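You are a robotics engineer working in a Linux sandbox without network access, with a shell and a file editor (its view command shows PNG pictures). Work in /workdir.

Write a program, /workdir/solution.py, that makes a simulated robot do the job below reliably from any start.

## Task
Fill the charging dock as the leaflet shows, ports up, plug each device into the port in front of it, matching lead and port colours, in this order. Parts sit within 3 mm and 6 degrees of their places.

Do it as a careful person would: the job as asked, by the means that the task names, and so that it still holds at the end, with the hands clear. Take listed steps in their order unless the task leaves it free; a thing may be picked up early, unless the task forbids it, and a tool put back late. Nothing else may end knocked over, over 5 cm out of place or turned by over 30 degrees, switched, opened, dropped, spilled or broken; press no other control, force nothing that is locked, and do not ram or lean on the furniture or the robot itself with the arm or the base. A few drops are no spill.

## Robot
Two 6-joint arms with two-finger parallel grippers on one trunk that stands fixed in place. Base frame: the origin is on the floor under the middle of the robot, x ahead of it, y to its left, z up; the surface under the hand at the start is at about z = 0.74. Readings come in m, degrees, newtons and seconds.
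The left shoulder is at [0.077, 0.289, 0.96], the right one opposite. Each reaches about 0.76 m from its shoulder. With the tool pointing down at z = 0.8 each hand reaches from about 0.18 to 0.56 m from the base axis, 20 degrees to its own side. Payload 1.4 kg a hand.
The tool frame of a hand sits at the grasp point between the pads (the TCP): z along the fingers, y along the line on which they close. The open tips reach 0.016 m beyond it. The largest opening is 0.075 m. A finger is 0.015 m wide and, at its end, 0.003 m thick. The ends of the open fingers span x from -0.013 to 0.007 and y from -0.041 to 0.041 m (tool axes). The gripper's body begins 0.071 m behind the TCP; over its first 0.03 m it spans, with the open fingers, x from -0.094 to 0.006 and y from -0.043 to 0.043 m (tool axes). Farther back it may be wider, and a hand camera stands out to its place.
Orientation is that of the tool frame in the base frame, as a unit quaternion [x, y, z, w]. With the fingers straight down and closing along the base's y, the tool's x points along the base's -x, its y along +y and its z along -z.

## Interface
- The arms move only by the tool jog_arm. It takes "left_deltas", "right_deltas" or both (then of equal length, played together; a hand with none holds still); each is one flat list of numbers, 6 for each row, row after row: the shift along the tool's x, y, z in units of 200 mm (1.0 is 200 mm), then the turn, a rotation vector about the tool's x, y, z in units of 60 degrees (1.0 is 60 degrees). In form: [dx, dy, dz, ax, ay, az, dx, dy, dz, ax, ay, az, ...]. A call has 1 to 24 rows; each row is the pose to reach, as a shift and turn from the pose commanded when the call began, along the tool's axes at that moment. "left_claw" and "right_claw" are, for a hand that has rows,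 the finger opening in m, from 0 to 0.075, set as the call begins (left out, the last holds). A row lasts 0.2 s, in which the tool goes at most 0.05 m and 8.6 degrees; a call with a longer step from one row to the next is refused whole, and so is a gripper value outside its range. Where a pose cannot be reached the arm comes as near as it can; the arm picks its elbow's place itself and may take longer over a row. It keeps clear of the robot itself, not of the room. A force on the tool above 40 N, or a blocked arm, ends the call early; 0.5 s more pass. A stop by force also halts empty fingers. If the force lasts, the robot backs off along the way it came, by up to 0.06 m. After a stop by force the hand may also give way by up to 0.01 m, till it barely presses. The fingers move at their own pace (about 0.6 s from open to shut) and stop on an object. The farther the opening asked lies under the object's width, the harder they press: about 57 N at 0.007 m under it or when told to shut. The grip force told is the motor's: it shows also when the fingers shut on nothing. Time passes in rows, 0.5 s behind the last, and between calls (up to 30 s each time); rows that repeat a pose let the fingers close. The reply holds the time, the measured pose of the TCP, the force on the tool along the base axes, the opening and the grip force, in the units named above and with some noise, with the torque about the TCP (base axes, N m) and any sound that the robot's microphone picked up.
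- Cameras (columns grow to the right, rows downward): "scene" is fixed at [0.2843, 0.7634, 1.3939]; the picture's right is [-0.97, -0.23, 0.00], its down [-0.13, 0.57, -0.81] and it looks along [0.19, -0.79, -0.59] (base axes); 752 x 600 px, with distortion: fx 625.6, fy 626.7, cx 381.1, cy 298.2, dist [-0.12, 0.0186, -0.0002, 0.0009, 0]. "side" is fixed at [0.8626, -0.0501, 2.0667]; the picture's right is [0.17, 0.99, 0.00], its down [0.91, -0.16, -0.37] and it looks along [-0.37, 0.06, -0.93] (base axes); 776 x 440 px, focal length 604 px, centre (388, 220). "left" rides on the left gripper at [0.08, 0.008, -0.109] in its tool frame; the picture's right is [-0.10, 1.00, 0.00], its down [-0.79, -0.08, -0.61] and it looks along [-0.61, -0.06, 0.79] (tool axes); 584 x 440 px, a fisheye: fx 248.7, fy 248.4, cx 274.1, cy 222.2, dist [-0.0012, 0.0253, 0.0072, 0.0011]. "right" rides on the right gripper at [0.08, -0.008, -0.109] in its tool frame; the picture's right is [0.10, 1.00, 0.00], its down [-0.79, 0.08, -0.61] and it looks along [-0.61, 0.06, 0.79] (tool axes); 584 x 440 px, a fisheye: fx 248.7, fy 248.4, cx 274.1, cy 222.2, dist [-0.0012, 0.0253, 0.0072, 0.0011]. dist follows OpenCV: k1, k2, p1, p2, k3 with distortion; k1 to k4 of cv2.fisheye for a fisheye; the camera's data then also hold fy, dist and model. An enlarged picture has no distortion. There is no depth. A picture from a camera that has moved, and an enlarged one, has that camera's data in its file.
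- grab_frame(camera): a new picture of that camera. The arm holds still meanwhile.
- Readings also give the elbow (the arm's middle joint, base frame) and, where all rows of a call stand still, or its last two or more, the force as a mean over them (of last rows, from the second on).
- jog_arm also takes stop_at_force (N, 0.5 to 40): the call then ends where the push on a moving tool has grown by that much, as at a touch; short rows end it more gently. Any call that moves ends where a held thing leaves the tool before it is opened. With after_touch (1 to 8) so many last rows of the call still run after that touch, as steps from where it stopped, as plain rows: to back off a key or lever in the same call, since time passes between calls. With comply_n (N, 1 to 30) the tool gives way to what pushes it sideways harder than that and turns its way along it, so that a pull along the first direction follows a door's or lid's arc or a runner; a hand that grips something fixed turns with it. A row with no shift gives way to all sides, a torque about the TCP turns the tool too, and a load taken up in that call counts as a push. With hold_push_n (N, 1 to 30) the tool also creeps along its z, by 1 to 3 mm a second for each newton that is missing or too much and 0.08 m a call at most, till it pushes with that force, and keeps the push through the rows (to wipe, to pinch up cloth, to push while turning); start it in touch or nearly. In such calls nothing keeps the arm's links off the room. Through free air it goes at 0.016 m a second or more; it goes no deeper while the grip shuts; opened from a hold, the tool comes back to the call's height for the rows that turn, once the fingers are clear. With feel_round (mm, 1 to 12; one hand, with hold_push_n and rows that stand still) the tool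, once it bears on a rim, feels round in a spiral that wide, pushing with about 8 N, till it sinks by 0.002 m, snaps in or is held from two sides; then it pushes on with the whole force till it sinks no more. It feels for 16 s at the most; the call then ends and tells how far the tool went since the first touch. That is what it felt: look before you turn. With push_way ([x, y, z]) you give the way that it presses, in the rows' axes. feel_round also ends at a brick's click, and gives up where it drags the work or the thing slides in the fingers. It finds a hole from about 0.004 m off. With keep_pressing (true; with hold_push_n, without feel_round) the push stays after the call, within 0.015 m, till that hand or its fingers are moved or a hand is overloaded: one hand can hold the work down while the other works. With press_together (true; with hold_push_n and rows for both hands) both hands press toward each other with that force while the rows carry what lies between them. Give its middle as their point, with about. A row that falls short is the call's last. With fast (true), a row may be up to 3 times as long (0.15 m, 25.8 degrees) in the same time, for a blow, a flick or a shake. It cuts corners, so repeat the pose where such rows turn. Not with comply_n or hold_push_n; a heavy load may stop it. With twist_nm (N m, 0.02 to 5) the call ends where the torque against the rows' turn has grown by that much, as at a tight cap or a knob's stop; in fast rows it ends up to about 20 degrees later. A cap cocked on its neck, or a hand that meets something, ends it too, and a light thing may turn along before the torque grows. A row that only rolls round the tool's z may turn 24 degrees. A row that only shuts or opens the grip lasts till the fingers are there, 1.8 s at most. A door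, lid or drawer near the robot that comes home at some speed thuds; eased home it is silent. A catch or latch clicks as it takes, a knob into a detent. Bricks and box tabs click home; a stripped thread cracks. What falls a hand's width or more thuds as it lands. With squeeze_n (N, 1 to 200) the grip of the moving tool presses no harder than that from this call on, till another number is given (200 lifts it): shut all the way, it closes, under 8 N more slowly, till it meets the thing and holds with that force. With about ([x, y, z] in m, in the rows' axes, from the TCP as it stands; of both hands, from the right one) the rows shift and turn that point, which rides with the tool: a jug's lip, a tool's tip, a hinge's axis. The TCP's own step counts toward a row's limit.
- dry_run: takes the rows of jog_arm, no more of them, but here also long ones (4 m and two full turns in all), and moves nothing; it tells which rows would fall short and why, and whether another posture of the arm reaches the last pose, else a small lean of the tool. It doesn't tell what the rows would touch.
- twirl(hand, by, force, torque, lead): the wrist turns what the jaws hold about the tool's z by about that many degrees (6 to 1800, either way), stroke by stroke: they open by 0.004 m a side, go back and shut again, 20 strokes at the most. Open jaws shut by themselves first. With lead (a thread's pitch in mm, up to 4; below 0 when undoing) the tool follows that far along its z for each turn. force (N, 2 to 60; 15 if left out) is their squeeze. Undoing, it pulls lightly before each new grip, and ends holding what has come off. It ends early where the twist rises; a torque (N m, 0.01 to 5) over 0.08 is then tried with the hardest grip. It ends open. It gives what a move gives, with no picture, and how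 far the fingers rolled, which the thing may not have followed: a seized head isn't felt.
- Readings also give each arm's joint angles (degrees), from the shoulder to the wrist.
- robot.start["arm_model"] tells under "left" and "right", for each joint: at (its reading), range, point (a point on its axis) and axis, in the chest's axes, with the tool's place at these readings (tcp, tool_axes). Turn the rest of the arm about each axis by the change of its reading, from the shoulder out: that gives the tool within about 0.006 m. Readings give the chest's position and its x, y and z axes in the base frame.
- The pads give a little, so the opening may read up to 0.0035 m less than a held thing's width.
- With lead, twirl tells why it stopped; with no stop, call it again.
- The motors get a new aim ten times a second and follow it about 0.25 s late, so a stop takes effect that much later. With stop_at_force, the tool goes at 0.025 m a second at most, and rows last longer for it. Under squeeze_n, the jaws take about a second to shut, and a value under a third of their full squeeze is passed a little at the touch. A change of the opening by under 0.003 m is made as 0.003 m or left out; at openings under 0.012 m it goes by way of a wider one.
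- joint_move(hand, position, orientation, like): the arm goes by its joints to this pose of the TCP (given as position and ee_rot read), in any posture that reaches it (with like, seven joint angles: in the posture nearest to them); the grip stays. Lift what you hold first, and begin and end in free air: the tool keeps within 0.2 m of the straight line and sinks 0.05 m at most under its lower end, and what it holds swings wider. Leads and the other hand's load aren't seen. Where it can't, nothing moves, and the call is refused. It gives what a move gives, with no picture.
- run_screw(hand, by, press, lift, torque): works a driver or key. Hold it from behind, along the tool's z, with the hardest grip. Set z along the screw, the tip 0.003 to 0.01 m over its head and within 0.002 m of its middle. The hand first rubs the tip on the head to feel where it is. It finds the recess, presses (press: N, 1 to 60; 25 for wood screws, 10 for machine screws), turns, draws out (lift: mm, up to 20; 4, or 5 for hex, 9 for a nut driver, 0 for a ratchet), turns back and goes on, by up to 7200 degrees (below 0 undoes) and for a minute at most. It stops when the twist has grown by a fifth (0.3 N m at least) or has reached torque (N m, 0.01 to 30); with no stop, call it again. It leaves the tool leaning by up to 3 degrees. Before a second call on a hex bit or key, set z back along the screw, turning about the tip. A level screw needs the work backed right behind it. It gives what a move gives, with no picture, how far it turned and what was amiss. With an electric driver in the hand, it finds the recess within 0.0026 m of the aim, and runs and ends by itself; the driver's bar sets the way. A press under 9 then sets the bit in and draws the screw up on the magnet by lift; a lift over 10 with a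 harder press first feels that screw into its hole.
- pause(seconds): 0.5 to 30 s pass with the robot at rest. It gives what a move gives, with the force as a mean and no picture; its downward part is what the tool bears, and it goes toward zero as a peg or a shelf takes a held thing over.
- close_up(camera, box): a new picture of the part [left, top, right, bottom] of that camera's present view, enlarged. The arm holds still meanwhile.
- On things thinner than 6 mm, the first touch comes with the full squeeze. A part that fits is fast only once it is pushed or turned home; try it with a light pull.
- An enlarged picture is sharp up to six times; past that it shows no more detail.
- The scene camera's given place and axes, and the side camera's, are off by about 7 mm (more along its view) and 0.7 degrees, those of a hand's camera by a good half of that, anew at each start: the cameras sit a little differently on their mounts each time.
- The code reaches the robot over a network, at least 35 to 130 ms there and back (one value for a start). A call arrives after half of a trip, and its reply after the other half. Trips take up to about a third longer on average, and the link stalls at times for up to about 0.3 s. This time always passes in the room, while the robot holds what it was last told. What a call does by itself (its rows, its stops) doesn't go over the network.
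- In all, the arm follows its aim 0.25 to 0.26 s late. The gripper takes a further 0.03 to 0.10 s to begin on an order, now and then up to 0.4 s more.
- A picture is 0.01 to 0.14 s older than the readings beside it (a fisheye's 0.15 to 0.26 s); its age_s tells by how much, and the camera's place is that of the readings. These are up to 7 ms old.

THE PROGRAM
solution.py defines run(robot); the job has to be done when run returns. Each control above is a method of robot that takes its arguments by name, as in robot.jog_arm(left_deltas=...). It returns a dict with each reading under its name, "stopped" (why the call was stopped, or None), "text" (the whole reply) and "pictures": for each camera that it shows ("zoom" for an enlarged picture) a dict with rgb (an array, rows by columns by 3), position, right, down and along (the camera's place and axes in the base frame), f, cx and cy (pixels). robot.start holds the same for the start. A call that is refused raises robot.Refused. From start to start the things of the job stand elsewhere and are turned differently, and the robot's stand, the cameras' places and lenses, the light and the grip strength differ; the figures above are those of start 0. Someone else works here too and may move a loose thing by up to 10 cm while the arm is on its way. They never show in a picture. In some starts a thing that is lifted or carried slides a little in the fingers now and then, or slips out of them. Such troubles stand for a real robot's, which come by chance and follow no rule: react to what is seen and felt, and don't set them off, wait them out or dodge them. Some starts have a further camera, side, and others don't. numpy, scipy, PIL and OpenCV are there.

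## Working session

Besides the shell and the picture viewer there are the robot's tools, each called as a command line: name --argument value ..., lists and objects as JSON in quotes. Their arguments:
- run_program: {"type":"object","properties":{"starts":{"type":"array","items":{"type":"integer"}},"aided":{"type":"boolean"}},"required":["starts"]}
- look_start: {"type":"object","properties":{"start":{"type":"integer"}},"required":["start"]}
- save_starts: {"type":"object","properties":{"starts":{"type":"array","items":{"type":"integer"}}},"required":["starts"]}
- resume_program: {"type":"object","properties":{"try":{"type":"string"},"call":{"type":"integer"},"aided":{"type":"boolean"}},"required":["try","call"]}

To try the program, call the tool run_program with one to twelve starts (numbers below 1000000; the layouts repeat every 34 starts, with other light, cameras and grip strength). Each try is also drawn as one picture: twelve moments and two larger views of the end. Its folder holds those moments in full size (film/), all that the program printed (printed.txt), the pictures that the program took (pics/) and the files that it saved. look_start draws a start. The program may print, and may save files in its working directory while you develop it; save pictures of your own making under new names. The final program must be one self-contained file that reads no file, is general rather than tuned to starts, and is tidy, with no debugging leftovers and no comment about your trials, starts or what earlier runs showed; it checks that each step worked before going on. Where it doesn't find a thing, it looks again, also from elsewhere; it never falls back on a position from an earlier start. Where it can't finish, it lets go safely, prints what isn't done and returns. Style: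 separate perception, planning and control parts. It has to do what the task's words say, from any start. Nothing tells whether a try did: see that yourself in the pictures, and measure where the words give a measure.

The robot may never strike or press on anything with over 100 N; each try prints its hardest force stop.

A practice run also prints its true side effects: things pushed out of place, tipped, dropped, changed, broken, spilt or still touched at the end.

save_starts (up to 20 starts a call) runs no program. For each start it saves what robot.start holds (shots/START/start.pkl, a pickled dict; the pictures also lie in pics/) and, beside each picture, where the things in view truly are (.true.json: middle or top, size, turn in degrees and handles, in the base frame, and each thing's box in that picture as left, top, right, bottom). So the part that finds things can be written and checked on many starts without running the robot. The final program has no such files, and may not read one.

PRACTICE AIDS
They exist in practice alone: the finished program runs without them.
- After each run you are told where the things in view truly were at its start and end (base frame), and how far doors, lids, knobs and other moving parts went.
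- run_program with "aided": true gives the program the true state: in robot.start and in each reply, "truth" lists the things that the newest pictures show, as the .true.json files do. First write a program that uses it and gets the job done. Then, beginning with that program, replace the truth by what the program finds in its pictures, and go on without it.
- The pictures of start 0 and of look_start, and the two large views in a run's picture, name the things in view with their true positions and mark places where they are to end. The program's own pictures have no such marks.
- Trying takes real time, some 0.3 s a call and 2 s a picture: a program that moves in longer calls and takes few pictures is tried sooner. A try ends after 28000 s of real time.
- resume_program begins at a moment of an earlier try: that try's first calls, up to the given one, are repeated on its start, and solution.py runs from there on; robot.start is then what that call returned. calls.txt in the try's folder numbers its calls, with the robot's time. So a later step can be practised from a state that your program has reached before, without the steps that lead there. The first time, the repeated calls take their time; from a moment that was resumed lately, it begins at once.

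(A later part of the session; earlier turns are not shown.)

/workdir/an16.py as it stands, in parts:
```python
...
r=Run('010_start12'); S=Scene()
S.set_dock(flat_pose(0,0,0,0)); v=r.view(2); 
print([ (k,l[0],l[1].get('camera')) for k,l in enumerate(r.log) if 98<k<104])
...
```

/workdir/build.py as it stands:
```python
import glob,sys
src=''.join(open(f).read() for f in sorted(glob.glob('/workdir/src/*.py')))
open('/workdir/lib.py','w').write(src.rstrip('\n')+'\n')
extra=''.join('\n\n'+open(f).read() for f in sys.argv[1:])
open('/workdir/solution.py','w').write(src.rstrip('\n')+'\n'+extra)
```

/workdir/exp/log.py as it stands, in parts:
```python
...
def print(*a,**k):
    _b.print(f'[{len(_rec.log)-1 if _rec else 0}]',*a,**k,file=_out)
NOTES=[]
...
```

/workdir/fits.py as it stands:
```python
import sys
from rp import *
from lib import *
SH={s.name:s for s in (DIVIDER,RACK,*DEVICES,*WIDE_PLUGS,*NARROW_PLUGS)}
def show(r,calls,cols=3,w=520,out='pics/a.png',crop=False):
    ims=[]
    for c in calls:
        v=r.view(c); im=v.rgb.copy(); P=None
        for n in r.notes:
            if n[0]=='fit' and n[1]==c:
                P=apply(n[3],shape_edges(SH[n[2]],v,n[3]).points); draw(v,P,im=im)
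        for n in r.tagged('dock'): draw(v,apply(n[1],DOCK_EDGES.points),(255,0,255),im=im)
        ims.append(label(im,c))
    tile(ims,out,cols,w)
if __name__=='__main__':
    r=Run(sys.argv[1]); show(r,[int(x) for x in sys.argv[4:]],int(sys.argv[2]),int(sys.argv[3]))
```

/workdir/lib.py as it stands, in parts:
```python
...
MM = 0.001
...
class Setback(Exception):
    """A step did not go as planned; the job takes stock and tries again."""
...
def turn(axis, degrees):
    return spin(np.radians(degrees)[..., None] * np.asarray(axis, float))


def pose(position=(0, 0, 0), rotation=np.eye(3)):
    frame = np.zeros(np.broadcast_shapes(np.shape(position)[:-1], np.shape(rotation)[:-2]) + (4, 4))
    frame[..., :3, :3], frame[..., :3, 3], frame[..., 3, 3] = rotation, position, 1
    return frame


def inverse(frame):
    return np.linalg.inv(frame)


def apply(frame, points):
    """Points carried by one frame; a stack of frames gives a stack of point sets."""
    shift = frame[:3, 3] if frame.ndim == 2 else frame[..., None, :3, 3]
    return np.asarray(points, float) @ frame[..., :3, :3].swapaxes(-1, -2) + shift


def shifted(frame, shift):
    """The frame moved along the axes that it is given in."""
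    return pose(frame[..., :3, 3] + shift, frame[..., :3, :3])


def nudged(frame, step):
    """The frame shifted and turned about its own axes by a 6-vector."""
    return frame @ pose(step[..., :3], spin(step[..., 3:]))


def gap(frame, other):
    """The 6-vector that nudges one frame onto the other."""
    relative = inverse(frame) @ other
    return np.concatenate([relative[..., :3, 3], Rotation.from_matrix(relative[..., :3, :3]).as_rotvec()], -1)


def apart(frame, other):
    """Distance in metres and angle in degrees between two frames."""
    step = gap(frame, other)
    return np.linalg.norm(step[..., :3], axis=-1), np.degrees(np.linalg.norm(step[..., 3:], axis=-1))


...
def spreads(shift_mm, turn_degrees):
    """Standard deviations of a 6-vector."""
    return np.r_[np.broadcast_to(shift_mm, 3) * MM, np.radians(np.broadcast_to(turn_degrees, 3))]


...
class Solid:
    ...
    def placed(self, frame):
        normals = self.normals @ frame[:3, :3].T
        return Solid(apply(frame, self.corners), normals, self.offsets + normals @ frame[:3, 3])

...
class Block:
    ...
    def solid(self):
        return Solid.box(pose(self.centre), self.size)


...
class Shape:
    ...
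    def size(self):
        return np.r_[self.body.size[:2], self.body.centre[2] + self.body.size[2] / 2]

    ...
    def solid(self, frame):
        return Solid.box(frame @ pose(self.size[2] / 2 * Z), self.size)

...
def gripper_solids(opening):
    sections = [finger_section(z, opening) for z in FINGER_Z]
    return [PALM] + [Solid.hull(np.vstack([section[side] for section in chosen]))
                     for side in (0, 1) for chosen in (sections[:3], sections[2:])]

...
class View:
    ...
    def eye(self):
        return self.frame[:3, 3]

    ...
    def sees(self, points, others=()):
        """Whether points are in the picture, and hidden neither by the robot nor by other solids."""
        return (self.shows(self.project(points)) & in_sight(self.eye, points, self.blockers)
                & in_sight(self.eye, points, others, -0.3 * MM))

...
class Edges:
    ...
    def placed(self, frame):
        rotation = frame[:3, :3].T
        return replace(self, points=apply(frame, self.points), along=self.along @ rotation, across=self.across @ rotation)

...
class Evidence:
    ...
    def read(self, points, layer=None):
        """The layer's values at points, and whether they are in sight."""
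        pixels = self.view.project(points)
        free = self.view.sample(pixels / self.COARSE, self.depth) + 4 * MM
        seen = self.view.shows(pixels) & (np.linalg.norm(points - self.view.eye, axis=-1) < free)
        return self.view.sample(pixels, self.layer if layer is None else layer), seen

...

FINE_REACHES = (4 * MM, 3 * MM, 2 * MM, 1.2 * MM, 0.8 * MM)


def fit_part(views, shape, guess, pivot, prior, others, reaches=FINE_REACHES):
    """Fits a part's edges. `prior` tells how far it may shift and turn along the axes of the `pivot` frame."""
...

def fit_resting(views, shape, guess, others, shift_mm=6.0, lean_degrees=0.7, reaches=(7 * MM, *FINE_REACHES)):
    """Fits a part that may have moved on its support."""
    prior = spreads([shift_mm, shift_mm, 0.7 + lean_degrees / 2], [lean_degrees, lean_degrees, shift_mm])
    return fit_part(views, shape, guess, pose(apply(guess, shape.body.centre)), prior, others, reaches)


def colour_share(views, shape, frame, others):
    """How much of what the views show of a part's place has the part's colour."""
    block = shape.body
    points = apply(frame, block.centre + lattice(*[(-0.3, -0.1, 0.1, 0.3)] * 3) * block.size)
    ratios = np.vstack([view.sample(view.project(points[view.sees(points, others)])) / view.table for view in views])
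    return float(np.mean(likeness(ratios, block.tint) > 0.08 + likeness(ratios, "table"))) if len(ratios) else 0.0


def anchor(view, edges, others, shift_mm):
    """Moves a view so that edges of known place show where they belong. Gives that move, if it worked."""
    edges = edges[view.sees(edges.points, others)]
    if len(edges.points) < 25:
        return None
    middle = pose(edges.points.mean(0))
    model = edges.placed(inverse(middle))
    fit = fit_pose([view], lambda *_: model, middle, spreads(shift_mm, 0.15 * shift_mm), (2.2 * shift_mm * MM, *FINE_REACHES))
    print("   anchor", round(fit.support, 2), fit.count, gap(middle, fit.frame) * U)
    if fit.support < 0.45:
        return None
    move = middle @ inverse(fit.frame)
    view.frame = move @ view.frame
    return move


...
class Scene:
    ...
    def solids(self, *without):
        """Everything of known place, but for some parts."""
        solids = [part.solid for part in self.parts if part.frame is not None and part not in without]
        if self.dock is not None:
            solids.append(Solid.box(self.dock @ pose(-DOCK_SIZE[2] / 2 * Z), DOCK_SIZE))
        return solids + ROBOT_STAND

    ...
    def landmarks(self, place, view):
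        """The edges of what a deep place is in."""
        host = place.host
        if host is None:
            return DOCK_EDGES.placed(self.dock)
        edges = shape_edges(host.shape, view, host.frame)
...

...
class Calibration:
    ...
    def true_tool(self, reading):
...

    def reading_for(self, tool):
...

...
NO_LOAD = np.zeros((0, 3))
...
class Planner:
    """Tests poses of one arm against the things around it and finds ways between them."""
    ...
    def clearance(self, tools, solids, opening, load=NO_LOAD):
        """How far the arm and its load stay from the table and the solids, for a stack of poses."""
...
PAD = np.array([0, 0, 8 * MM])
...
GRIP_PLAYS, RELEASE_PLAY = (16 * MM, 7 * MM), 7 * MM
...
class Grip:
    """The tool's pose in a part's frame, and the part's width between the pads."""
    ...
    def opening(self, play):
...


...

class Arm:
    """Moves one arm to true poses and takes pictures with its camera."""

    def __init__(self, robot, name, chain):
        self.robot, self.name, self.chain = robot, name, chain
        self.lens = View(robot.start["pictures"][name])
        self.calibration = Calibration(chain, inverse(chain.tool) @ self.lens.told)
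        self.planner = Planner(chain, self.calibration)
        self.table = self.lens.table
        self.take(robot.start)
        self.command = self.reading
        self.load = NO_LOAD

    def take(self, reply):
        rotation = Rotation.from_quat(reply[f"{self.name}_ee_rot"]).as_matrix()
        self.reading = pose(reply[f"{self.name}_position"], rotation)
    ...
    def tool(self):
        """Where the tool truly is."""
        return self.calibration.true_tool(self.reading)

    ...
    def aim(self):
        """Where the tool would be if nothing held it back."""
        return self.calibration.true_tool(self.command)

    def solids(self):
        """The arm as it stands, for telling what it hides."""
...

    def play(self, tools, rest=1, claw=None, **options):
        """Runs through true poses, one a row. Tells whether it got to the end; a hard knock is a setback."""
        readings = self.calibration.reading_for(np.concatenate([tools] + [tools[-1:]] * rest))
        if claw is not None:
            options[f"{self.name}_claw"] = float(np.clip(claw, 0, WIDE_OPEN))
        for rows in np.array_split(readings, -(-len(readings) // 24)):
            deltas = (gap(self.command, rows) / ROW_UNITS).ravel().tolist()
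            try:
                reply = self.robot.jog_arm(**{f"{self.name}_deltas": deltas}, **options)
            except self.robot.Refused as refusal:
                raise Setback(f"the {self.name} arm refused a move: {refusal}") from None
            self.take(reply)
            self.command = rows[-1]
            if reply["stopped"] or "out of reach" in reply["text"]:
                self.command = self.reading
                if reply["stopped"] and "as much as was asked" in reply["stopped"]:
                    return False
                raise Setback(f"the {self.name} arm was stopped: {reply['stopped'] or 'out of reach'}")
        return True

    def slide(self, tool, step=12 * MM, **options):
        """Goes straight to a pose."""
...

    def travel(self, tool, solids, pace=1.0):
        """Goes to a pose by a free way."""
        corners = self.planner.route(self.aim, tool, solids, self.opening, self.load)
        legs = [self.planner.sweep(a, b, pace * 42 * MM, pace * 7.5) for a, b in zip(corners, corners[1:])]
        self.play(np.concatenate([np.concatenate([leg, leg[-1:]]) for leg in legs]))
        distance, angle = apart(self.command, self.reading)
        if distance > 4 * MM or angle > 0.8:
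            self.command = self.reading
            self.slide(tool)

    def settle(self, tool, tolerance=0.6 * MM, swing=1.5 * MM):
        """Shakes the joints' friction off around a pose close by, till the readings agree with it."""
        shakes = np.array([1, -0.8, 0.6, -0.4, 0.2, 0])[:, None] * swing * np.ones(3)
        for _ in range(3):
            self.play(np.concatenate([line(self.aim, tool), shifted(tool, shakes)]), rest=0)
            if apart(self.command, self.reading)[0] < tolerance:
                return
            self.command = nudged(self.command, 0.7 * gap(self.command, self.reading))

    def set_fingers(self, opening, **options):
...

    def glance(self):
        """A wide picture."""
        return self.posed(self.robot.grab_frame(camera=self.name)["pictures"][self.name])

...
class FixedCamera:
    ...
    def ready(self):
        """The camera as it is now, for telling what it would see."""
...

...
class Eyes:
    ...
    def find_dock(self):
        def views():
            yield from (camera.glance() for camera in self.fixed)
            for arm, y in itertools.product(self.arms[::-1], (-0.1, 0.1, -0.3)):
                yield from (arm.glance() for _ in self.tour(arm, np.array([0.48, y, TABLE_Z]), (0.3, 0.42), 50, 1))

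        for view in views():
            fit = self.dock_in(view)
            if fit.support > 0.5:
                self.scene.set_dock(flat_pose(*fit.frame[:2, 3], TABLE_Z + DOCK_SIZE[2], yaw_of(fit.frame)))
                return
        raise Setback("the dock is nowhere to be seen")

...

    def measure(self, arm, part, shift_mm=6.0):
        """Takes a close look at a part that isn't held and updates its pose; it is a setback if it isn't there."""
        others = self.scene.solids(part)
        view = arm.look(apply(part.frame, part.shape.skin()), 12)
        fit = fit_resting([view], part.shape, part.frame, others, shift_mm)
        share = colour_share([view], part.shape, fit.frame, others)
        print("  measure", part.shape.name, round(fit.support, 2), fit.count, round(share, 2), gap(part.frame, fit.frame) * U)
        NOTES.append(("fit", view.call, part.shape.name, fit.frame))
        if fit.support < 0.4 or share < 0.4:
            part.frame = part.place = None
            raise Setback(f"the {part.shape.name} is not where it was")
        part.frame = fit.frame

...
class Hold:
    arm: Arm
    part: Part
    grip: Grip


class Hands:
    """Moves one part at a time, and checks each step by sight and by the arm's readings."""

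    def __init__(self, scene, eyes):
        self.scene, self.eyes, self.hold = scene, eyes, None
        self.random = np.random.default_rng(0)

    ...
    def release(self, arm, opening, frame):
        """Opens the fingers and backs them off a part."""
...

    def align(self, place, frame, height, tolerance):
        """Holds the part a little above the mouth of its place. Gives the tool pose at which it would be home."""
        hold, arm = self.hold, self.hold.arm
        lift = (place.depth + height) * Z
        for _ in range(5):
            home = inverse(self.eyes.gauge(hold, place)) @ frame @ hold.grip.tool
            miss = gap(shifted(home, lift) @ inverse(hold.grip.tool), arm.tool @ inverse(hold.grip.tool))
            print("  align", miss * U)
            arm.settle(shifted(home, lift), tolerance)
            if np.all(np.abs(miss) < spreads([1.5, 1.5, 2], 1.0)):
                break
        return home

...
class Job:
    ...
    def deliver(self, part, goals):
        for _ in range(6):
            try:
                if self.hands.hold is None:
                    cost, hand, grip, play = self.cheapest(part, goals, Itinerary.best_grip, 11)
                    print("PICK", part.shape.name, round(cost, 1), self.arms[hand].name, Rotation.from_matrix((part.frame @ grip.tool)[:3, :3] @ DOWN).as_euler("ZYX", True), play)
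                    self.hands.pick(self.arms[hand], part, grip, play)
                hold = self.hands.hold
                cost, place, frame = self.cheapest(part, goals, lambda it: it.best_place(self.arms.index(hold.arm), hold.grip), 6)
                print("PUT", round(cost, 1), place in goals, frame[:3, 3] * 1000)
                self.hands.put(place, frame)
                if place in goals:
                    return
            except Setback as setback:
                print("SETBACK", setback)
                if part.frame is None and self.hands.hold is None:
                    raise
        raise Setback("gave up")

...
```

View /workdir/start0/pics/000_scene.png

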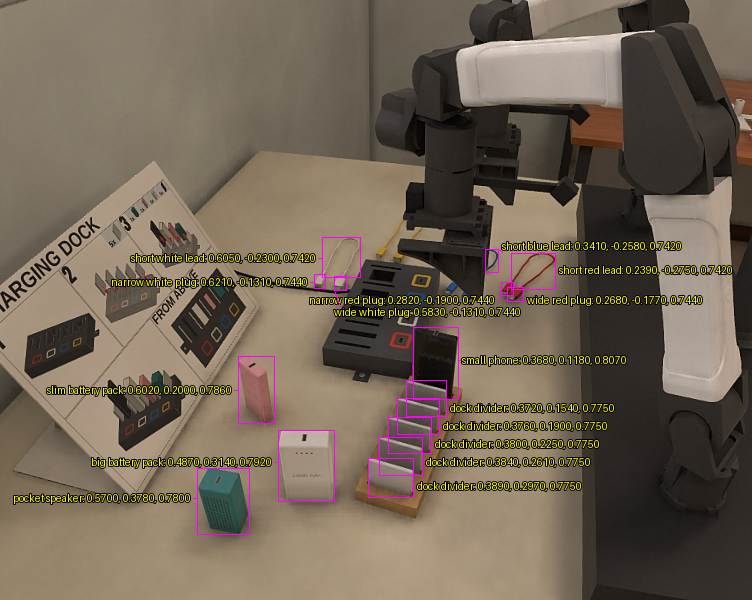

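```bash
cd /workdir && sed -i 's/ v=r.view(2); $//' an16.py && python3 build.py exp/log.py && python3 an16.py; cat runs/010_start12/out.txt | head -90
```

```text
[(99, 'jog_arm', None), (100, 'close_up', 'left'), (101, 'close_up', 'scene'), (102, 'close_up', 'side'), (103, 'jog_arm', None)]
[ 0.53 -0.11  0.78]
   anchor 0.7 78 [-4.05  0.27 -2.44  0.01  0.37  0.35]
71 0.9629629629629629 [-0.51 -0.36 -0.21 -0.11  0.01  0.22]
   anchor 0.78 100 [-3.2  -0.3  -2.88  0.    0.17  0.19]
74 0.9629629629629629 [ 0.05 -0.46  0.08  0.   -0.05  0.36]
   anchor 0.75 94 [-3.12  1.33 -3.13  0.08  0.17  0.41]
78 0.7407407407407407 [-0.38 -0.56 -0.16 -0.08 -0.01  0.11]
   anchor 0.99 148 [-0.63  0.66  0.35 -0.07 -0.15  0.04]
   anchor 0.97 210 [-0.15  0.14 -0.14 -0.    0.08 -0.02]
   anchor 0.93 359 [-0.04 -0.19  0.1  -0.05  0.06 -0.03]
0.9622641509433962 [-1.86 -0.47  1.26 -0.14  0.28 -0.08] [-2.73  0.6  27.15 -0.12  0.62 -0.15]
0.7905405405405406 [ 8.86 -1.38 -4.72 -0.52 -3.39  0.58] [ 7.96 -0.32 21.1  -0.5  -3.05  0.51]
[4] register scene 0.9922279792746114 [ -1.21   3.1  -11.53   0.19   0.07  -0.13]
[5] register side 1.0 [-10.72  -3.42  12.    -0.23  -0.16   0.26]
[11] sight 0.99 [-12.69  18.79  -5.45   0.89   1.82  -1.43]
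[13] sight 0.95 [ 1.2   0.59  0.7  -0.06 -0.12  0.38]
[15] sight 0.97 [ 0.11  0.46 -1.22  0.03  0.06 -0.08]
[17] sight 0.99 [-1.23 -2.11 -0.86 -0.    0.   -0.27]
[19] sight 1.0 [-0.82 -0.59  0.18  0.03 -0.04 -0.22]
[21] sight 0.97 [-0.52 -0.65  0.91  0.14 -0.14 -0.21]
[23] sight 0.89 [-2.4   0.03 -1.58  0.06  0.34 -0.02]
[25] sight 0.87 [-0.94 -1.22  0.77  0.1  -0.1  -0.05]
[32] sight 1.0 [-8.99 10.97 -0.97  0.01  0.9  -0.84]
[34] sight 1.0 [ 0.22 -1.79  1.33 -0.1   0.35 -0.14]
[36] sight 0.9 [-0.    2.45  3.38  0.27 -0.13  0.05]
[38] sight 0.99 [ 0.7   0.53  0.49 -0.11 -0.14 -0.08]
[40] sight 0.99 [-0.53  1.39 -0.2  -0.11  0.    0.21]
[42] sight 0.99 [-1.35  1.2  -0.52 -0.1   0.01  0.17]
[44] sight 0.99 [ 0.44 -0.67  0.17 -0.04 -0.13 -0.11]
[46] sight 0.83 [ 0.08 -0.63  0.14  0.04  0.17 -0.1 ]
[68] rack 0.82 0.62 [495.82 183.34 739.94] 27.26144357233166
[68] speaker [0.76] [661.3   86.34 740.  ] 94.40167026071289
[68] slim battery pack [0.67, -0.04] [433.12 -16.09 740.  ] -2.928505502109324
[68] big battery pack [0.48, 0.23, 0.16, 0.14, 0.14] [ 402.88 -137.17  740.  ] 84.76628636445054
[68] PICK divider 11.5 left [ 27.26 -40.    -0.  ] 0.016
[71]   measure divider 0.55 57 0.94 [-11.81   0.87  -1.18  -0.06   0.12  -2.72]
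[71] SETBACK the divider needs another grip
[71] PICK divider 11.5 left [ 24.59 -39.88  -0.08] 0.016
[74]   measure divider 0.96 102 0.6 [ 1.87  0.69  0.52  0.11 -0.05  2.85]
[78]   measure divider 0.52 54 0.71 [-0.46 -0.6  -0.21 -0.13 -0.05 -3.87]
[83]   gripped 4.1000000000000005 4.500000000000001 [ 0.5 -1.5  0.7]
[85]   gauge divider 1 0.86 91 1.0 [ 2.17  0.01  0.01  0.15 -1.47 -3.8 ]
[85] PUT 6.1 False [560.64 -55.23 754.  ]
[90]   gauge divider 1 0.75 75 1.0 [1.55 2.01 1.77 0.73 3.63 3.81]
[90]   align [-0.28  1.44  8.72  1.01  3.96  3.6 ]
[96]   gauge divider 1 0.94 94 1.0 [-2.21 -0.29  0.93 -0.28  0.81  0.23]
[96]   align [-3.16 -0.67  1.34 -0.41  0.78 -0.02]
[102]   gauge divider 1 0.95 95 1.0 [-0.82  0.26  0.42 -0.07  0.28 -0.08]
[102]   align [-0.82  0.86 -0.13  0.02  0.34 -0.06]
[106]   sink 24.999999999999996 15.0 [ 1.13  1.26 22.93] [-8.1  5.  10.4]
[110]   gauge divider 1 0.95 95 1.0 [-0.92  0.22  0.4   0.   -0.11  0.03]
[110]   align [ 0.95  1.43  0.55  0.25 -0.62  0.31]
[114]   sink 24.999999999999996 15.0 [ 0.82  1.11 23.45] [-1.9 -1.2 10.1]
[118]   gauge divider 1 0.96 96 1.0 [-1.27  0.08  0.81 -0.08  0.32  0.03]
[118]   align [-0.57  1.16  0.5   0.35 -0.07 -0.18]
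[122]   sink 24.999999999999996 15.0 [-0.59  0.98 23.54] [-5.4 -0.2 11.6]
[126]   gauge divider 1 0.95 95 1.0 [-1.11  0.04  0.56 -0.07 -0.08 -0.12]
[126]   align [ 0.48  1.34  1.06  0.09 -0.29  0.02]
[130]   sink 24.999999999999996 15.0 [ 1.44  1.42 23.74] [-8.4  6.4 13.4]
[134]   gauge divider 1 0.93 92 1.0 [-0.93  0.1   0.3  -0.04  0.08 -0.13]
[134]   align [ 0.17  0.08  0.84  0.1  -0.51 -0.04]
[138]   sink 24.999999999999996 15.0 [ 2.28  1.15 23.81] [-8.5  5.5 13.8]
[142]   gauge divider 1 0.95 94 1.0 [-0.76  0.01  0.27 -0.11 -0.01 -0.09]
[142]   align [-0.54 -1.04  1.11 -0.35 -0.48 -0.01]
[146]   sink 24.999999999999996 15.0 [ 1.87  1.82 23.92] [-5.   1.  17.5]
[147] SETBACK the divider does not go in
[147] PUT 5.6 False [560.64 -55.23 754.  ]
[153]   gauge divider 1 0.94 93 1.0 [-0.67 -0.21  0.41 -0.2   0.03  0.07]
[153]   align [-2.22 -2.94  7.49 -1.2   0.6  -0.24]
[159]   gauge divider 1 0.95 94 1.0 [-0.34 -0.02  0.01 -0.12 -0.05  0.01]
[159]   align [ 0.02 -2.04  4.17 -0.51 -0.13 -0.28]
[165]   gauge divider 1 0.95 94 1.0 [-0.61 -0.1   0.2  -0.09  0.19  0.02]
[165]   align [ 1.42 -1.56  2.9  -0.32 -0.24 -0.08]
[171]   gauge divider 1 0.9 94 1.0 [-1.19 -0.22 -0.07 -0.1   0.79 -0.07]
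[171]   align [ 2.1  -1.62  2.48 -0.63 -0.2   0.21]
[177]   gauge divider 1 0.94 95 1.0 [-0.29  0.13 -0.31 -0.03  0.38 -0.05]
[177]   align [ 3.29 -1.71  1.56 -0.3  -0.62  0.33]
[181]   sink 24.999999999999996 15.0 [ 4.54 -0.89 24.46] [-2.5 -0.4 19.1]
[185]   gauge divider 1 0.88 99 1.0 [-2.27 -0.05 -0.73 -0.11  3.23 -0.03]
[185]   align [ 3.39 -0.97 -0.38 -0.89  1.91  0.13]
[191]   gauge divider 1 0.87 96 1.0 [-1.65 -0.39  0.2  -0.23  0.67 -0.07]
[191]   align [ 0.16 -1.53  0.58 -0.65  0.12  0.27]
[197]   gauge divider 1 0.87 97 1.0 [-0.04  0.06 -0.07 -0.03 -0.05  0.07]
[197]   align [ 0.26  0.55  0.71  0.06 -0.32 -0.29]
[201]   sink 24.999999999999996 15.0 [ 0.78  0.55 23.52] [-3.8  0.5 20. ]
[205]   gauge divider 1 0.92 95 1.0 [-1.96  0.14 -0.08  0.11  2.13 -0.08]
[205]   align [-0.26  0.77 -0.35  0.36  1.51  0.27]
[211]   gauge divider 1 0.93 96 1.0 [-0.54 -0.14  0.17 -0.22  0.19 -0.15]
[211]   align [-1.41  0.36  0.09 -0.23  0.4  -0.04]
[215]   sink 24.999999999999996 15.0 [ 1.13  0.39 23.17] [-3.4  1.5 18.5]
[219]   gauge divider 1 0.93 96 1.0 [-3.27  0.07 -0.56  0.07  3.56 -0.22]
[219]   align [-0.93  0.68 -1.44  0.07  2.91 -0.16]
[225]   gauge divider 1 0.94 96 0.98 [-0.2   0.09 -0.41 -0.18  0.24 -0.09]
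[225]   align [-0.82  0.4  -0.92 -0.24  0.55 -0.1 ]
[229]   sink 24.999999999999996 15.0 [ 1.62  0.95 23.36] [-1.7  0.  17.5]
[233]   gauge divider 1 0.93 96 0.98 [-2.73 -0.22 -0.07 -0.15  2.39 -0.22]
[233]   align [-1.68  0.39 -0.95 -0.11  2.04  0.17]
[239]   gauge divider 1 0.94 97 0.98 [ 0.26  0.12 -0.44 -0.09 -0.11 -0.01]
[239]   align [-0.77  0.43 -1.1  -0.04  0.46  0.01]
[243]   sink 24.999999999999996 15.0 [ 1.62  0.55 23.11] [-4.4  2.4 17.3]
[247]   gauge divider 1 0.94 100 0.96 [-2.16  0.06 -0.05  0.05  2.29 -0.11]
[247]   align [-2.    0.09 -0.66 -0.02  1.94  0.08]
```

View /workdir/pics/a.png

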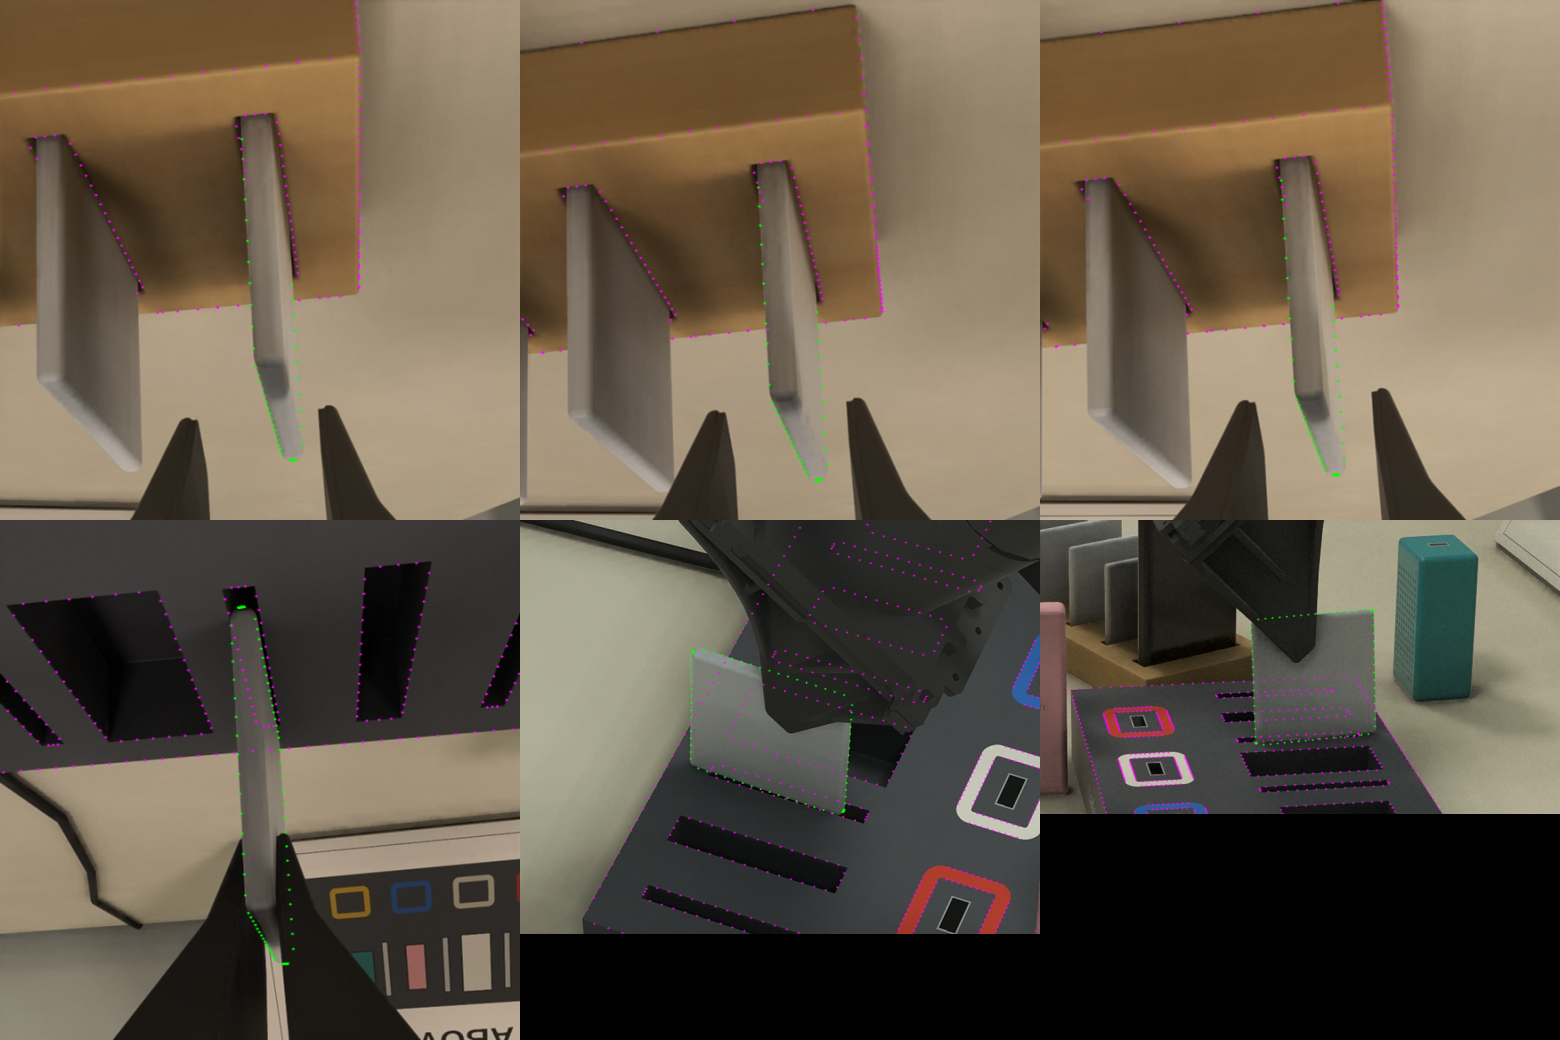

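```bash
cd /workdir && python3 - <<'EOF'
import re
p='src/70_arm.py'; s=open(p).read()
s=s.replace('''class Arm:
    """Moves one arm to true poses and takes pictures with its camera."""
''','''class Arm:
    """Moves one arm to true poses and takes pictures with its camera.

    `offset` is what the calibration was last seen to miss; it fades as the hand goes elsewhere.
    """

    MOST_TRIM = spreads(2.5, 1.2)
''')
s=s.replace('''        self.load = NO_LOAD

''','''        self.load = NO_LOAD
        self.offset, self.trim = np.zeros(6), np.zeros(6)

''',1)
s=s.replace("return self.calibration.true_tool(self.reading)","return nudged(self.calibration.true_tool(self.reading), self.offset)")
s=s.replace("return self.calibration.true_tool(self.command)","return nudged(self.calibration.true_tool(self.command), self.offset)")
s=s.replace("readings = self.calibration.reading_for(np.concatenate([tools] + [tools[-1:]] * rest))",
"""tools = np.concatenate([tools] + [tools[-1:]] * rest) @ inverse(nudged(np.eye(4), self.offset))
        readings = self.calibration.reading_for(tools)""")
s=s.replace('''        self.play(np.concatenate([np.concatenate([leg, leg[-1:]]) for leg in legs]))
''','''        rows = np.concatenate([np.concatenate([leg, leg[-1:]]) for leg in legs])
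        distances, angles = apart(self.aim, rows)
        offsets = np.minimum.accumulate(np.exp(-(distances / 0.12) ** 2 - (angles / 45) ** 2))[:, None] * self.offset
        self.offset, self.trim = offsets[-1], np.zeros(6)
        self.play(nudged(rows, self.offset - offsets))
''')
s=s.replace('''            if apart(self.command, self.reading)[0] < tolerance:
                return
            self.command = nudged(self.command, 0.7 * gap(self.command, self.reading))
''','''            lag = gap(self.command, self.reading)
            if np.linalg.norm(lag[:3]) < tolerance:
                return
            trim = np.clip(self.trim + 0.7 * lag, -self.MOST_TRIM, self.MOST_TRIM)
            self.command, self.trim = nudged(self.command, trim - self.trim), trim
''')
s=s.replace('''    def glance(self):
''','''    def trust(self, view):
        """Takes the hand's pose from a view of its camera that has been set right."""
        self.offset = gap(self.calibration.true_tool(self.reading), view.frame @ inverse(self.calibration.mount))
        view.blockers = [solid.placed(self.tool) for solid in gripper_solids(self.opening)]

    def glance(self):
''')
open(p,'w').write(s)

p='src/36_fit.py'; s=open(p).read()
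a=s.index('def fit_resting'); b=s.index('def colour_share')
s=s[:a]+s[b:]
s=s.replace('''Gives that move, if it worked."""''','''Tells whether that worked."""''')
s=s.replace("        return None\n    middle","        return False\n    middle")
s=s.replace('''    if fit.support < 0.45:
        return None
    move = middle @ inverse(fit.frame)
    view.frame = move @ view.frame
    return move
''','''    if fit.support > 0.5:
        view.frame = middle @ inverse(fit.frame) @ view.frame
    return fit.support > 0.5
''')
s=s.replace('FINE_REACHES = (4 * MM, 3 * MM, 2 * MM, 1.2 * MM, 0.8 * MM)\n','FINE_REACHES = (4 * MM, 3 * MM, 2 * MM, 1.2 * MM, 0.8 * MM)\nWIDE_REACHES = (11 * MM, 7 * MM, *FINE_REACHES)\n')
s=s.replace('''def colour_share''','''def best_fit(views, shape, guess, pivot, prior, slack, others):
    """Fits a part near its guessed pose, and with `slack` for a prior if the edges don't bear that out."""
    near = fit_part(views, shape, guess, pivot, prior, others, FINE_REACHES[1:])
    if near.support > 0.88:
        return near
    far = fit_part(views, shape, guess, pivot, slack, others, WIDE_REACHES)
    return far if far.support > near.support + 0.05 else near


def colour_share''')
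open(p,'w').write(s)

p='src/72_eyes.py'; s=open(p).read()
a=s.index('    def measure(self')
s=s[:a]+'''    def anchored(self, view, place, others, shift_mm):
        return anchor(view, self.scene.landmarks(place, view), others, shift_mm)

    def side_views(self, shape, frame, place):
        """Pictures from those cameras of the room that see a part's lower half and what it is to go into."""
        scene, skin = self.scene, shape.skin()
        points, views = apply(frame, skin), []
        for camera in self.fixed:
            if camera.ready().sees(points[skin[:, 2] < 0.5 * shape.size[2]], scene.solids()).mean() > 0.5:
                view = camera.look(points, 20)
                if self.anchored(view, place, [*scene.solids(place.host), shape.solid(frame)], 2.0):
                    views.append(view)
        return views

    def measure(self, arm, part, shift_mm=6.0):
        """Takes a close look at a part that isn't held and updates its pose; it is a setback if it isn't there."""
        scene, shape, place = self.scene, part.shape, part.place
        others = scene.solids(part)
        view = arm.look(apply(part.frame, shape.skin()), 22 if part.depth else 12)
        pivot, prior = pose(part.middle), spreads([shift_mm, shift_mm, 2.5], [0.6, 0.6, shift_mm])
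        slack = prior * 1.5
        if part.depth and self.anchored(view, place, scene.solids(place.host), min(shift_mm, 4.0)):
            arm.trust(view)
            pivot, prior = place.frame @ pose(place.depth / 2 * Z), spreads([0.6, 0.6, 0.4], [2.0, 1.0, 1.0])
            slack = prior * (2, 2, 12, 2, 2, 2)
        fit = best_fit([view], shape, part.frame, pivot, prior, slack, others)
        share = colour_share([view], shape, fit.frame, others)
        print("  measure", shape.name, round(fit.support, 2), fit.count, round(share, 2), gap(part.frame, fit.frame) * U)
        NOTES.append(("fit", view.call, shape.name, fit.frame))
        if fit.support < 0.4 or share < 0.4:
            part.frame = part.place = None
            raise Setback(f"the {shape.name} is not where it was")
        part.frame = fit.frame

    def gauge(self, hold, place=None, from_the_side=False):
        """Measures how a part sits in the hand and, near a deep place, where the hand is."""
        scene, arm, shape = self.scene, hold.arm, hold.part.shape
        others = scene.solids()
        views = [arm.look(apply(hold.frame, shape.skin()), 22)]
        if place is not None and place.depth:
            if self.anchored(views[0], place, [*scene.solids(place.host), shape.solid(hold.frame)], 3.0):
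                arm.trust(views[0])
            if from_the_side:
                views += self.side_views(shape, hold.frame, place)
        prior = spreads([1.5, 0.4, 1.5], [0.8, 2, 0.8]) if len(views) > 1 else spreads([0.5, 0.4, 0.5], [0.8, 0.6, 0.8])
        fit = best_fit(views, shape, hold.frame, arm.tool @ pose(PAD), prior, spreads([4, 0.5, 4], [1, 6, 1]), others)
        share = colour_share(views[:1], shape, fit.frame, others)
        print("  gauge", shape.name, len(views), round(fit.support, 2), fit.count, round(share, 2), gap(hold.frame, fit.frame) * U)
        for view in views: NOTES.append(("fit", view.call, shape.name, fit.frame))
        if fit.support < 0.35 or share < 0.35:
            raise Setback(f"the {shape.name} is not in the hand as it should be")
        hold.grip = Grip(inverse(fit.frame) @ arm.tool, hold.grip.width)
        arm.load = apply(inverse(hold.grip.tool), shape.skin())
'''
open(p,'w').write(s)

p='src/80_hands.py'; s=open(p).read()
s=s.replace('''    grip: Grip


class Hands''','''    grip: Grip

    @property
    def frame(self):
        """Where the part is."""
        return self.arm.tool @ inverse(self.grip.tool)


class Hands''')
a=s.index('    def align(self')
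s=s[:a]+'''    def align(self, place, frame):
        """Brings the held part, by sight, to just above the mouth of its place."""
        hold, arm = self.hold, self.hold.arm
        above = shifted(frame, (place.depth + 4 * MM) * Z)
        for look in range(5):
            self.eyes.gauge(hold, place, from_the_side=look == 0)
            miss = gap(above, hold.frame)
            print("  align", miss * U)
            close = np.all(np.abs(miss) < spreads([1.5, 1.5, 3], 1.0))
            arm.settle(above @ hold.grip.tool, 0.4 * MM)
            if close:
                return

    def sink(self, frame, end, circle):
        """Lowers the held part to some height above a pose, circling a little. Gives the height that it got to."""
        hold, arm = self.hold, self.hold.arm
        home = frame @ hold.grip.tool
        start = (arm.aim - home)[2, 3]
        heights = np.linspace(start, end, int(np.clip((start - end) / (0.6 * MM), 4, 20)))
        circling = turn(Z, 100.0 * np.arange(len(heights))) @ X * circle
        circling[-1] = 0
        arm.play(shifted(home, heights[:, None] * Z + circling))
        print("  sink", round(start * 1000, 1), round(end * 1000, 1), gap(frame, hold.frame) * U, arm.force)
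        return (hold.frame - frame)[2, 3]

    def put(self, place, frame):
        hold, arm = self.hold, self.hold.arm
        obstacles = self.scene.obstacles(hold.part)
        heights = place.depth + np.array([20, 35, 50, 65]) * MM
        above = shifted(frame @ hold.grip.tool, heights[:, None] * Z)
        room = arm.planner.clearance(above, obstacles, arm.opening, arm.load)
        room = np.where(arm.planner.slack(above) > 2, np.minimum(room, Planner.MARGIN), -1)
        arm.travel(above[room.argmax()], obstacles, pace=0.7)
        arm.slide(shifted(frame @ hold.grip.tool, (place.depth + 11 * MM) * Z))
        for attempt in range(5):
            self.align(place, frame)
            if not place.depth or self.sink(frame, place.depth - 6 * MM, (0.8 + 0.4 * attempt) * MM) < place.depth - 3 * MM:
                if self.sink(frame, -3 * MM, 0.4 * MM) < 2.5 * MM:
                    break
            arm.slide(shifted(frame @ hold.grip.tool, (place.depth + 6 * MM) * Z), 4 * MM)
        else:
            raise Setback(f"the {hold.part.shape.name} does not go in")
        arm.slide(shifted(arm.aim, 0.7 * (arm.tool - arm.aim)[2, 3] * Z))
        hold.part.frame, hold.part.place = frame, place
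        self.release(arm, hold.grip.opening(RELEASE_PLAY), frame)
        self.eyes.measure(arm, hold.part, 2.0)
'''
open(p,'w').write(s)
p='src/90_job.py'; s=open(p).read()
s=s.replace("for _ in range(6):\n            try:","for _ in range(4):\n            try:")
open(p,'w').write(s)
EOF
grep -n "fit_resting" -r src; python3 build.py exp/log.py && python3 -c "import solution" && python3 -m pyflakes lib.py 2>/dev/null | head
```

```text
(no output)
```

run_program --starts '[1,12,26,6]'

```text
start 1: the program ran to its end; ended at 578 s after 363 calls; force stops 0; side effects: cd divider1 is still touched; picture: runs/011_start1/film.png
truly, at the start (base frame, m): dock divider middle [0.443, 0.4, 0.775], turned -94.0 degrees; dock divider middle [0.44, 0.364, 0.775], turned -94.0 degrees; dock divider middle [0.438, 0.328, 0.775], turned -94.0 degrees; dock divider middle [0.436, 0.292, 0.775], turned -94.0 degrees; dock divider middle [0.433, 0.256, 0.775], turned -94.0 degrees; small phone middle [0.431, 0.22, 0.807], turned -94.0 degrees; big battery pack middle [0.583, 0.325, 0.792], turned 57.0 degrees; slim battery pack middle [0.564, -0.087, 0.786], turned 11.0 degrees; pocket speaker middle [0.407, 0.153, 0.78], turned -155.0 degrees; short red lead middle [0.326, -0.214, 0.742]; wide red plug middle [0.353, -0.116, 0.744], turned -26.0 degrees; narrow red plug middle [0.386, -0.134, 0.744], turned -26.0 degrees; short white lead middle [0.621, -0.258, 0.742]; wide white plug middle [0.66, -0.164, 0.744], turned -33.0 degrees; narrow white plug middle [0.691, -0.186, 0.744], turned -34.0 degrees; short blue lead middle [0.542, -0.244, 0.746]
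truly, at the end (base frame, m): dock divider middle [0.5, -0.112, 0.809], turned -90.0 degrees; dock divider middle [0.442, 0.366, 0.775], turned -94.0 degrees; dock divider middle [0.439, 0.328, 0.775], turned -94.0 degrees; dock divider middle [0.436, 0.292, 0.775], turned -94.0 degrees; dock divider middle [0.434, 0.256, 0.775], turned -94.0 degrees; small phone middle [0.431, 0.22, 0.807], turned -94.0 degrees; big battery pack middle [0.583, 0.325, 0.792], turned 57.0 degrees; slim battery pack middle [0.564, -0.087, 0.786], turned 11.0 degrees; pocket speaker middle [0.407, 0.153, 0.78], turned -155.0 degrees; short red lead middle [0.326, -0.214, 0.742]; wide red plug middle [0.353, -0.116, 0.744], turned -26.0 degrees; narrow red plug middle [0.386, -0.134, 0.744], turned -26.0 degrees; short white lead middle [0.621, -0.258, 0.742]; wide white plug middle [0.66, -0.164, 0.744], turned -33.0 degrees; narrow white plug middle [0.691, -0.186, 0.744], turned -34.0 degrees; short blue lead middle [0.542, -0.244, 0.746]
    ~~~~~~~~~~~~~^^
  File "solution.py", line 1874, in do
    self.deliver(divider, [slot])
    ~~~~~~~~~~~~^^^^^^^^^^^^^^^^^
  File "solution.py", line 1868, in deliver
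    raise Setback("gave up")
<run_path>.Setback: gave up
[363] real 682 cpu 34

start 12: the program ran to its end; ended at 533 s after 334 calls; force stops 0; side effects: cd divider1 is still touched; picture: runs/011_start12/film.png
truly, at the start (base frame, m): dock divider middle [0.446, 0.276, 0.775], turned -63.0 degrees; dock divider middle [0.462, 0.244, 0.775], turned -63.0 degrees; dock divider middle [0.479, 0.213, 0.775], turned -63.0 degrees; dock divider middle [0.495, 0.181, 0.775], turned -63.0 degrees; dock divider middle [0.512, 0.149, 0.775], turned -63.0 degrees; small phone middle [0.529, 0.117, 0.807], turned -63.0 degrees; big battery pack middle [0.395, -0.125, 0.792], turned 173.0 degrees; slim battery pack middle [0.426, -0.006, 0.786], turned -95.0 degrees; pocket speaker middle [0.654, 0.097, 0.78], turned -177.0 degrees; short red lead middle [0.304, -0.351, 0.742]; wide red plug middle [0.33, -0.253, 0.744], turned -25.0 degrees; narrow red plug middle [0.363, -0.27, 0.744], turned -25.0 degrees; short white lead middle [0.665, -0.399, 0.742]; wide white plug middle [0.712, -0.309, 0.744], turned -39.0 degrees; narrow white plug middle [0.741, -0.334, 0.744], turned -39.0 degrees; short blue lead middle [0.611, -0.324, 0.743]
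truly, at the end (base frame, m): dock divider middle [0.552, -0.045, 0.811], turned -90.0 degrees; dock divider middle [0.462, 0.244, 0.775], turned -62.0 degrees; dock divider middle [0.479, 0.212, 0.775], turned -62.0 degrees; dock divider middle [0.495, 0.181, 0.775], turned -62.0 degrees; dock divider middle [0.512, 0.149, 0.775], turned -62.0 degrees; small phone middle [0.529, 0.117, 0.807], turned -62.0 degrees; big battery pack middle [0.395, -0.125, 0.792], turned 173.0 degrees; slim battery pack middle [0.426, -0.006, 0.786], turned -95.0 degrees; pocket speaker middle [0.654, 0.097, 0.78], turned -177.0 degrees; short red lead middle [0.304, -0.351, 0.742]; wide red plug middle [0.33, -0.253, 0.744], turned -25.0 degrees; narrow red plug middle [0.363, -0.27, 0.744], turned -25.0 degrees; short white lead middle [0.665, -0.399, 0.742]; wide white plug middle [0.712, -0.309, 0.744], turned -39.0 degrees; narrow white plug middle [0.741, -0.334, 0.744], turned -39.0 degrees; short blue lead middle [0.611, -0.324, 0.743]
    ~~~~~~~~~~~~~^^
  File "solution.py", line 1874, in do
    self.deliver(divider, [slot])
    ~~~~~~~~~~~~^^^^^^^^^^^^^^^^^
  File "solution.py", line 1868, in deliver
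    raise Setback("gave up")
<run_path>.Setback: gave up
[334] real 609 cpu 31

start 26: the program ran to its end; ended at 484 s after 261 calls; force stops 0; side effects: cd divider1 is still touched; picture: runs/011_start26/film.png
truly, at the start (base frame, m): dock divider middle [0.407, 0.253, 0.775], turned -74.0 degrees; dock divider middle [0.417, 0.218, 0.775], turned -74.0 degrees; dock divider middle [0.427, 0.183, 0.775], turned -74.0 degrees; dock divider middle [0.437, 0.149, 0.775], turned -74.0 degrees; dock divider middle [0.447, 0.114, 0.775], turned -74.0 degrees; small phone middle [0.457, 0.08, 0.807], turned -74.0 degrees; big battery pack middle [0.267, -0.113, 0.792], turned 31.0 degrees; slim battery pack middle [0.586, 0.238, 0.786], turned -93.0 degrees; pocket speaker middle [0.62, 0.312, 0.78], turned -100.0 degrees; short red lead middle [0.378, -0.388, 0.742]; wide red plug middle [0.35, -0.29, 0.744], turned 5.0 degrees; narrow red plug middle [0.388, -0.288, 0.744], turned 5.0 degrees; short white lead middle [0.7, -0.455, 0.742]; wide white plug middle [0.638, -0.374, 0.744], turned 27.0 degrees; narrow white plug middle [0.673, -0.359, 0.744], turned 26.0 degrees; short blue lead middle [0.554, -0.344, 0.742]
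truly, at the end (base frame, m): dock divider middle [0.502, -0.037, 0.81], turned -90.0 degrees; dock divider middle [0.417, 0.218, 0.775], turned -74.0 degrees; dock divider middle [0.427, 0.183, 0.775], turned -74.0 degrees; dock divider middle [0.437, 0.149, 0.775], turned -74.0 degrees; dock divider middle [0.447, 0.114, 0.775], turned -74.0 degrees; small phone middle [0.457, 0.08, 0.807], turned -74.0 degrees; big battery pack middle [0.267, -0.113, 0.792], turned 31.0 degrees; slim battery pack middle [0.586, 0.238, 0.786], turned -93.0 degrees; pocket speaker middle [0.62, 0.312, 0.78], turned -100.0 degrees; short red lead middle [0.378, -0.388, 0.742]; wide red plug middle [0.35, -0.29, 0.744], turned 5.0 degrees; narrow red plug middle [0.388, -0.288, 0.744], turned 5.0 degrees; short white lead middle [0.7, -0.455, 0.742]; wide white plug middle [0.638, -0.374, 0.744], turned 27.0 degrees; narrow white plug middle [0.673, -0.359, 0.744], turned 26.0 degrees; short blue lead middle [0.554, -0.344, 0.742]
    ~~~~~~~~~~~~~^^
  File "solution.py", line 1874, in do
    self.deliver(divider, [slot])
    ~~~~~~~~~~~~^^^^^^^^^^^^^^^^^
  File "solution.py", line 1868, in deliver
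    raise Setback("gave up")
<run_path>.Setback: gave up
[261] real 565 cpu 26

start 6: the program ran to its end; ended at 593 s after 322 calls; force stops 0; side effects: cd divider1 is still touched; picture: runs/011_start6/film.png
truly, at the start (base frame, m): dock divider middle [0.392, 0.164, 0.775], turned -82.0 degrees; dock divider middle [0.397, 0.129, 0.775], turned -82.0 degrees; dock divider middle [0.402, 0.093, 0.775], turned -82.0 degrees; dock divider middle [0.407, 0.057, 0.775], turned -82.0 degrees; dock divider middle [0.412, 0.022, 0.775], turned -82.0 degrees; small phone middle [0.417, -0.014, 0.807], turned -82.0 degrees; big battery pack middle [0.502, 0.075, 0.792], turned 157.0 degrees; slim battery pack middle [0.623, -0.28, 0.786], turned -106.0 degrees; pocket speaker middle [0.466, 0.233, 0.78], turned -13.0 degrees; short red lead middle [0.375, -0.553, 0.742]; wide red plug middle [0.384, -0.452, 0.744], turned -17.0 degrees; narrow red plug middle [0.42, -0.464, 0.744], turned -17.0 degrees; short white lead middle [0.658, -0.447, 0.742]; wide white plug middle [0.66, -0.345, 0.744], turned -12.0 degrees; narrow white plug middle [0.696, -0.354, 0.744], turned -12.0 degrees; short blue lead middle [0.556, -0.446, 0.742]
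truly, at the end (base frame, m): dock divider middle [0.502, -0.313, 0.812], turned -90.0 degrees; dock divider middle [0.397, 0.129, 0.775], turned -82.0 degrees; dock divider middle [0.402, 0.093, 0.775], turned -82.0 degrees; dock divider middle [0.407, 0.057, 0.775], turned -82.0 degrees; dock divider middle [0.412, 0.022, 0.775], turned -82.0 degrees; small phone middle [0.417, -0.014, 0.807], turned -82.0 degrees; big battery pack middle [0.502, 0.075, 0.792], turned 157.0 degrees; slim battery pack middle [0.623, -0.28, 0.786], turned -106.0 degrees; pocket speaker middle [0.466, 0.233, 0.78], turned -13.0 degrees; short red lead middle [0.375, -0.553, 0.742]; wide red plug middle [0.384, -0.452, 0.744], turned -17.0 degrees; narrow red plug middle [0.42, -0.464, 0.744], turned -17.0 degrees; short white lead middle [0.658, -0.447, 0.742]; wide white plug middle [0.66, -0.345, 0.744], turned -12.0 degrees; narrow white plug middle [0.696, -0.354, 0.744], turned -12.0 degrees; short blue lead middle [0.556, -0.446, 0.742]
    ~~~~~~~~~~~~~^^
  File "solution.py", line 1874, in do
    self.deliver(divider, [slot])
    ~~~~~~~~~~~~^^^^^^^^^^^^^^^^^
  File "solution.py", line 1868, in deliver
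    raise Setback("gave up")
<run_path>.Setback: gave up
[322] real 654 cpu 27
```

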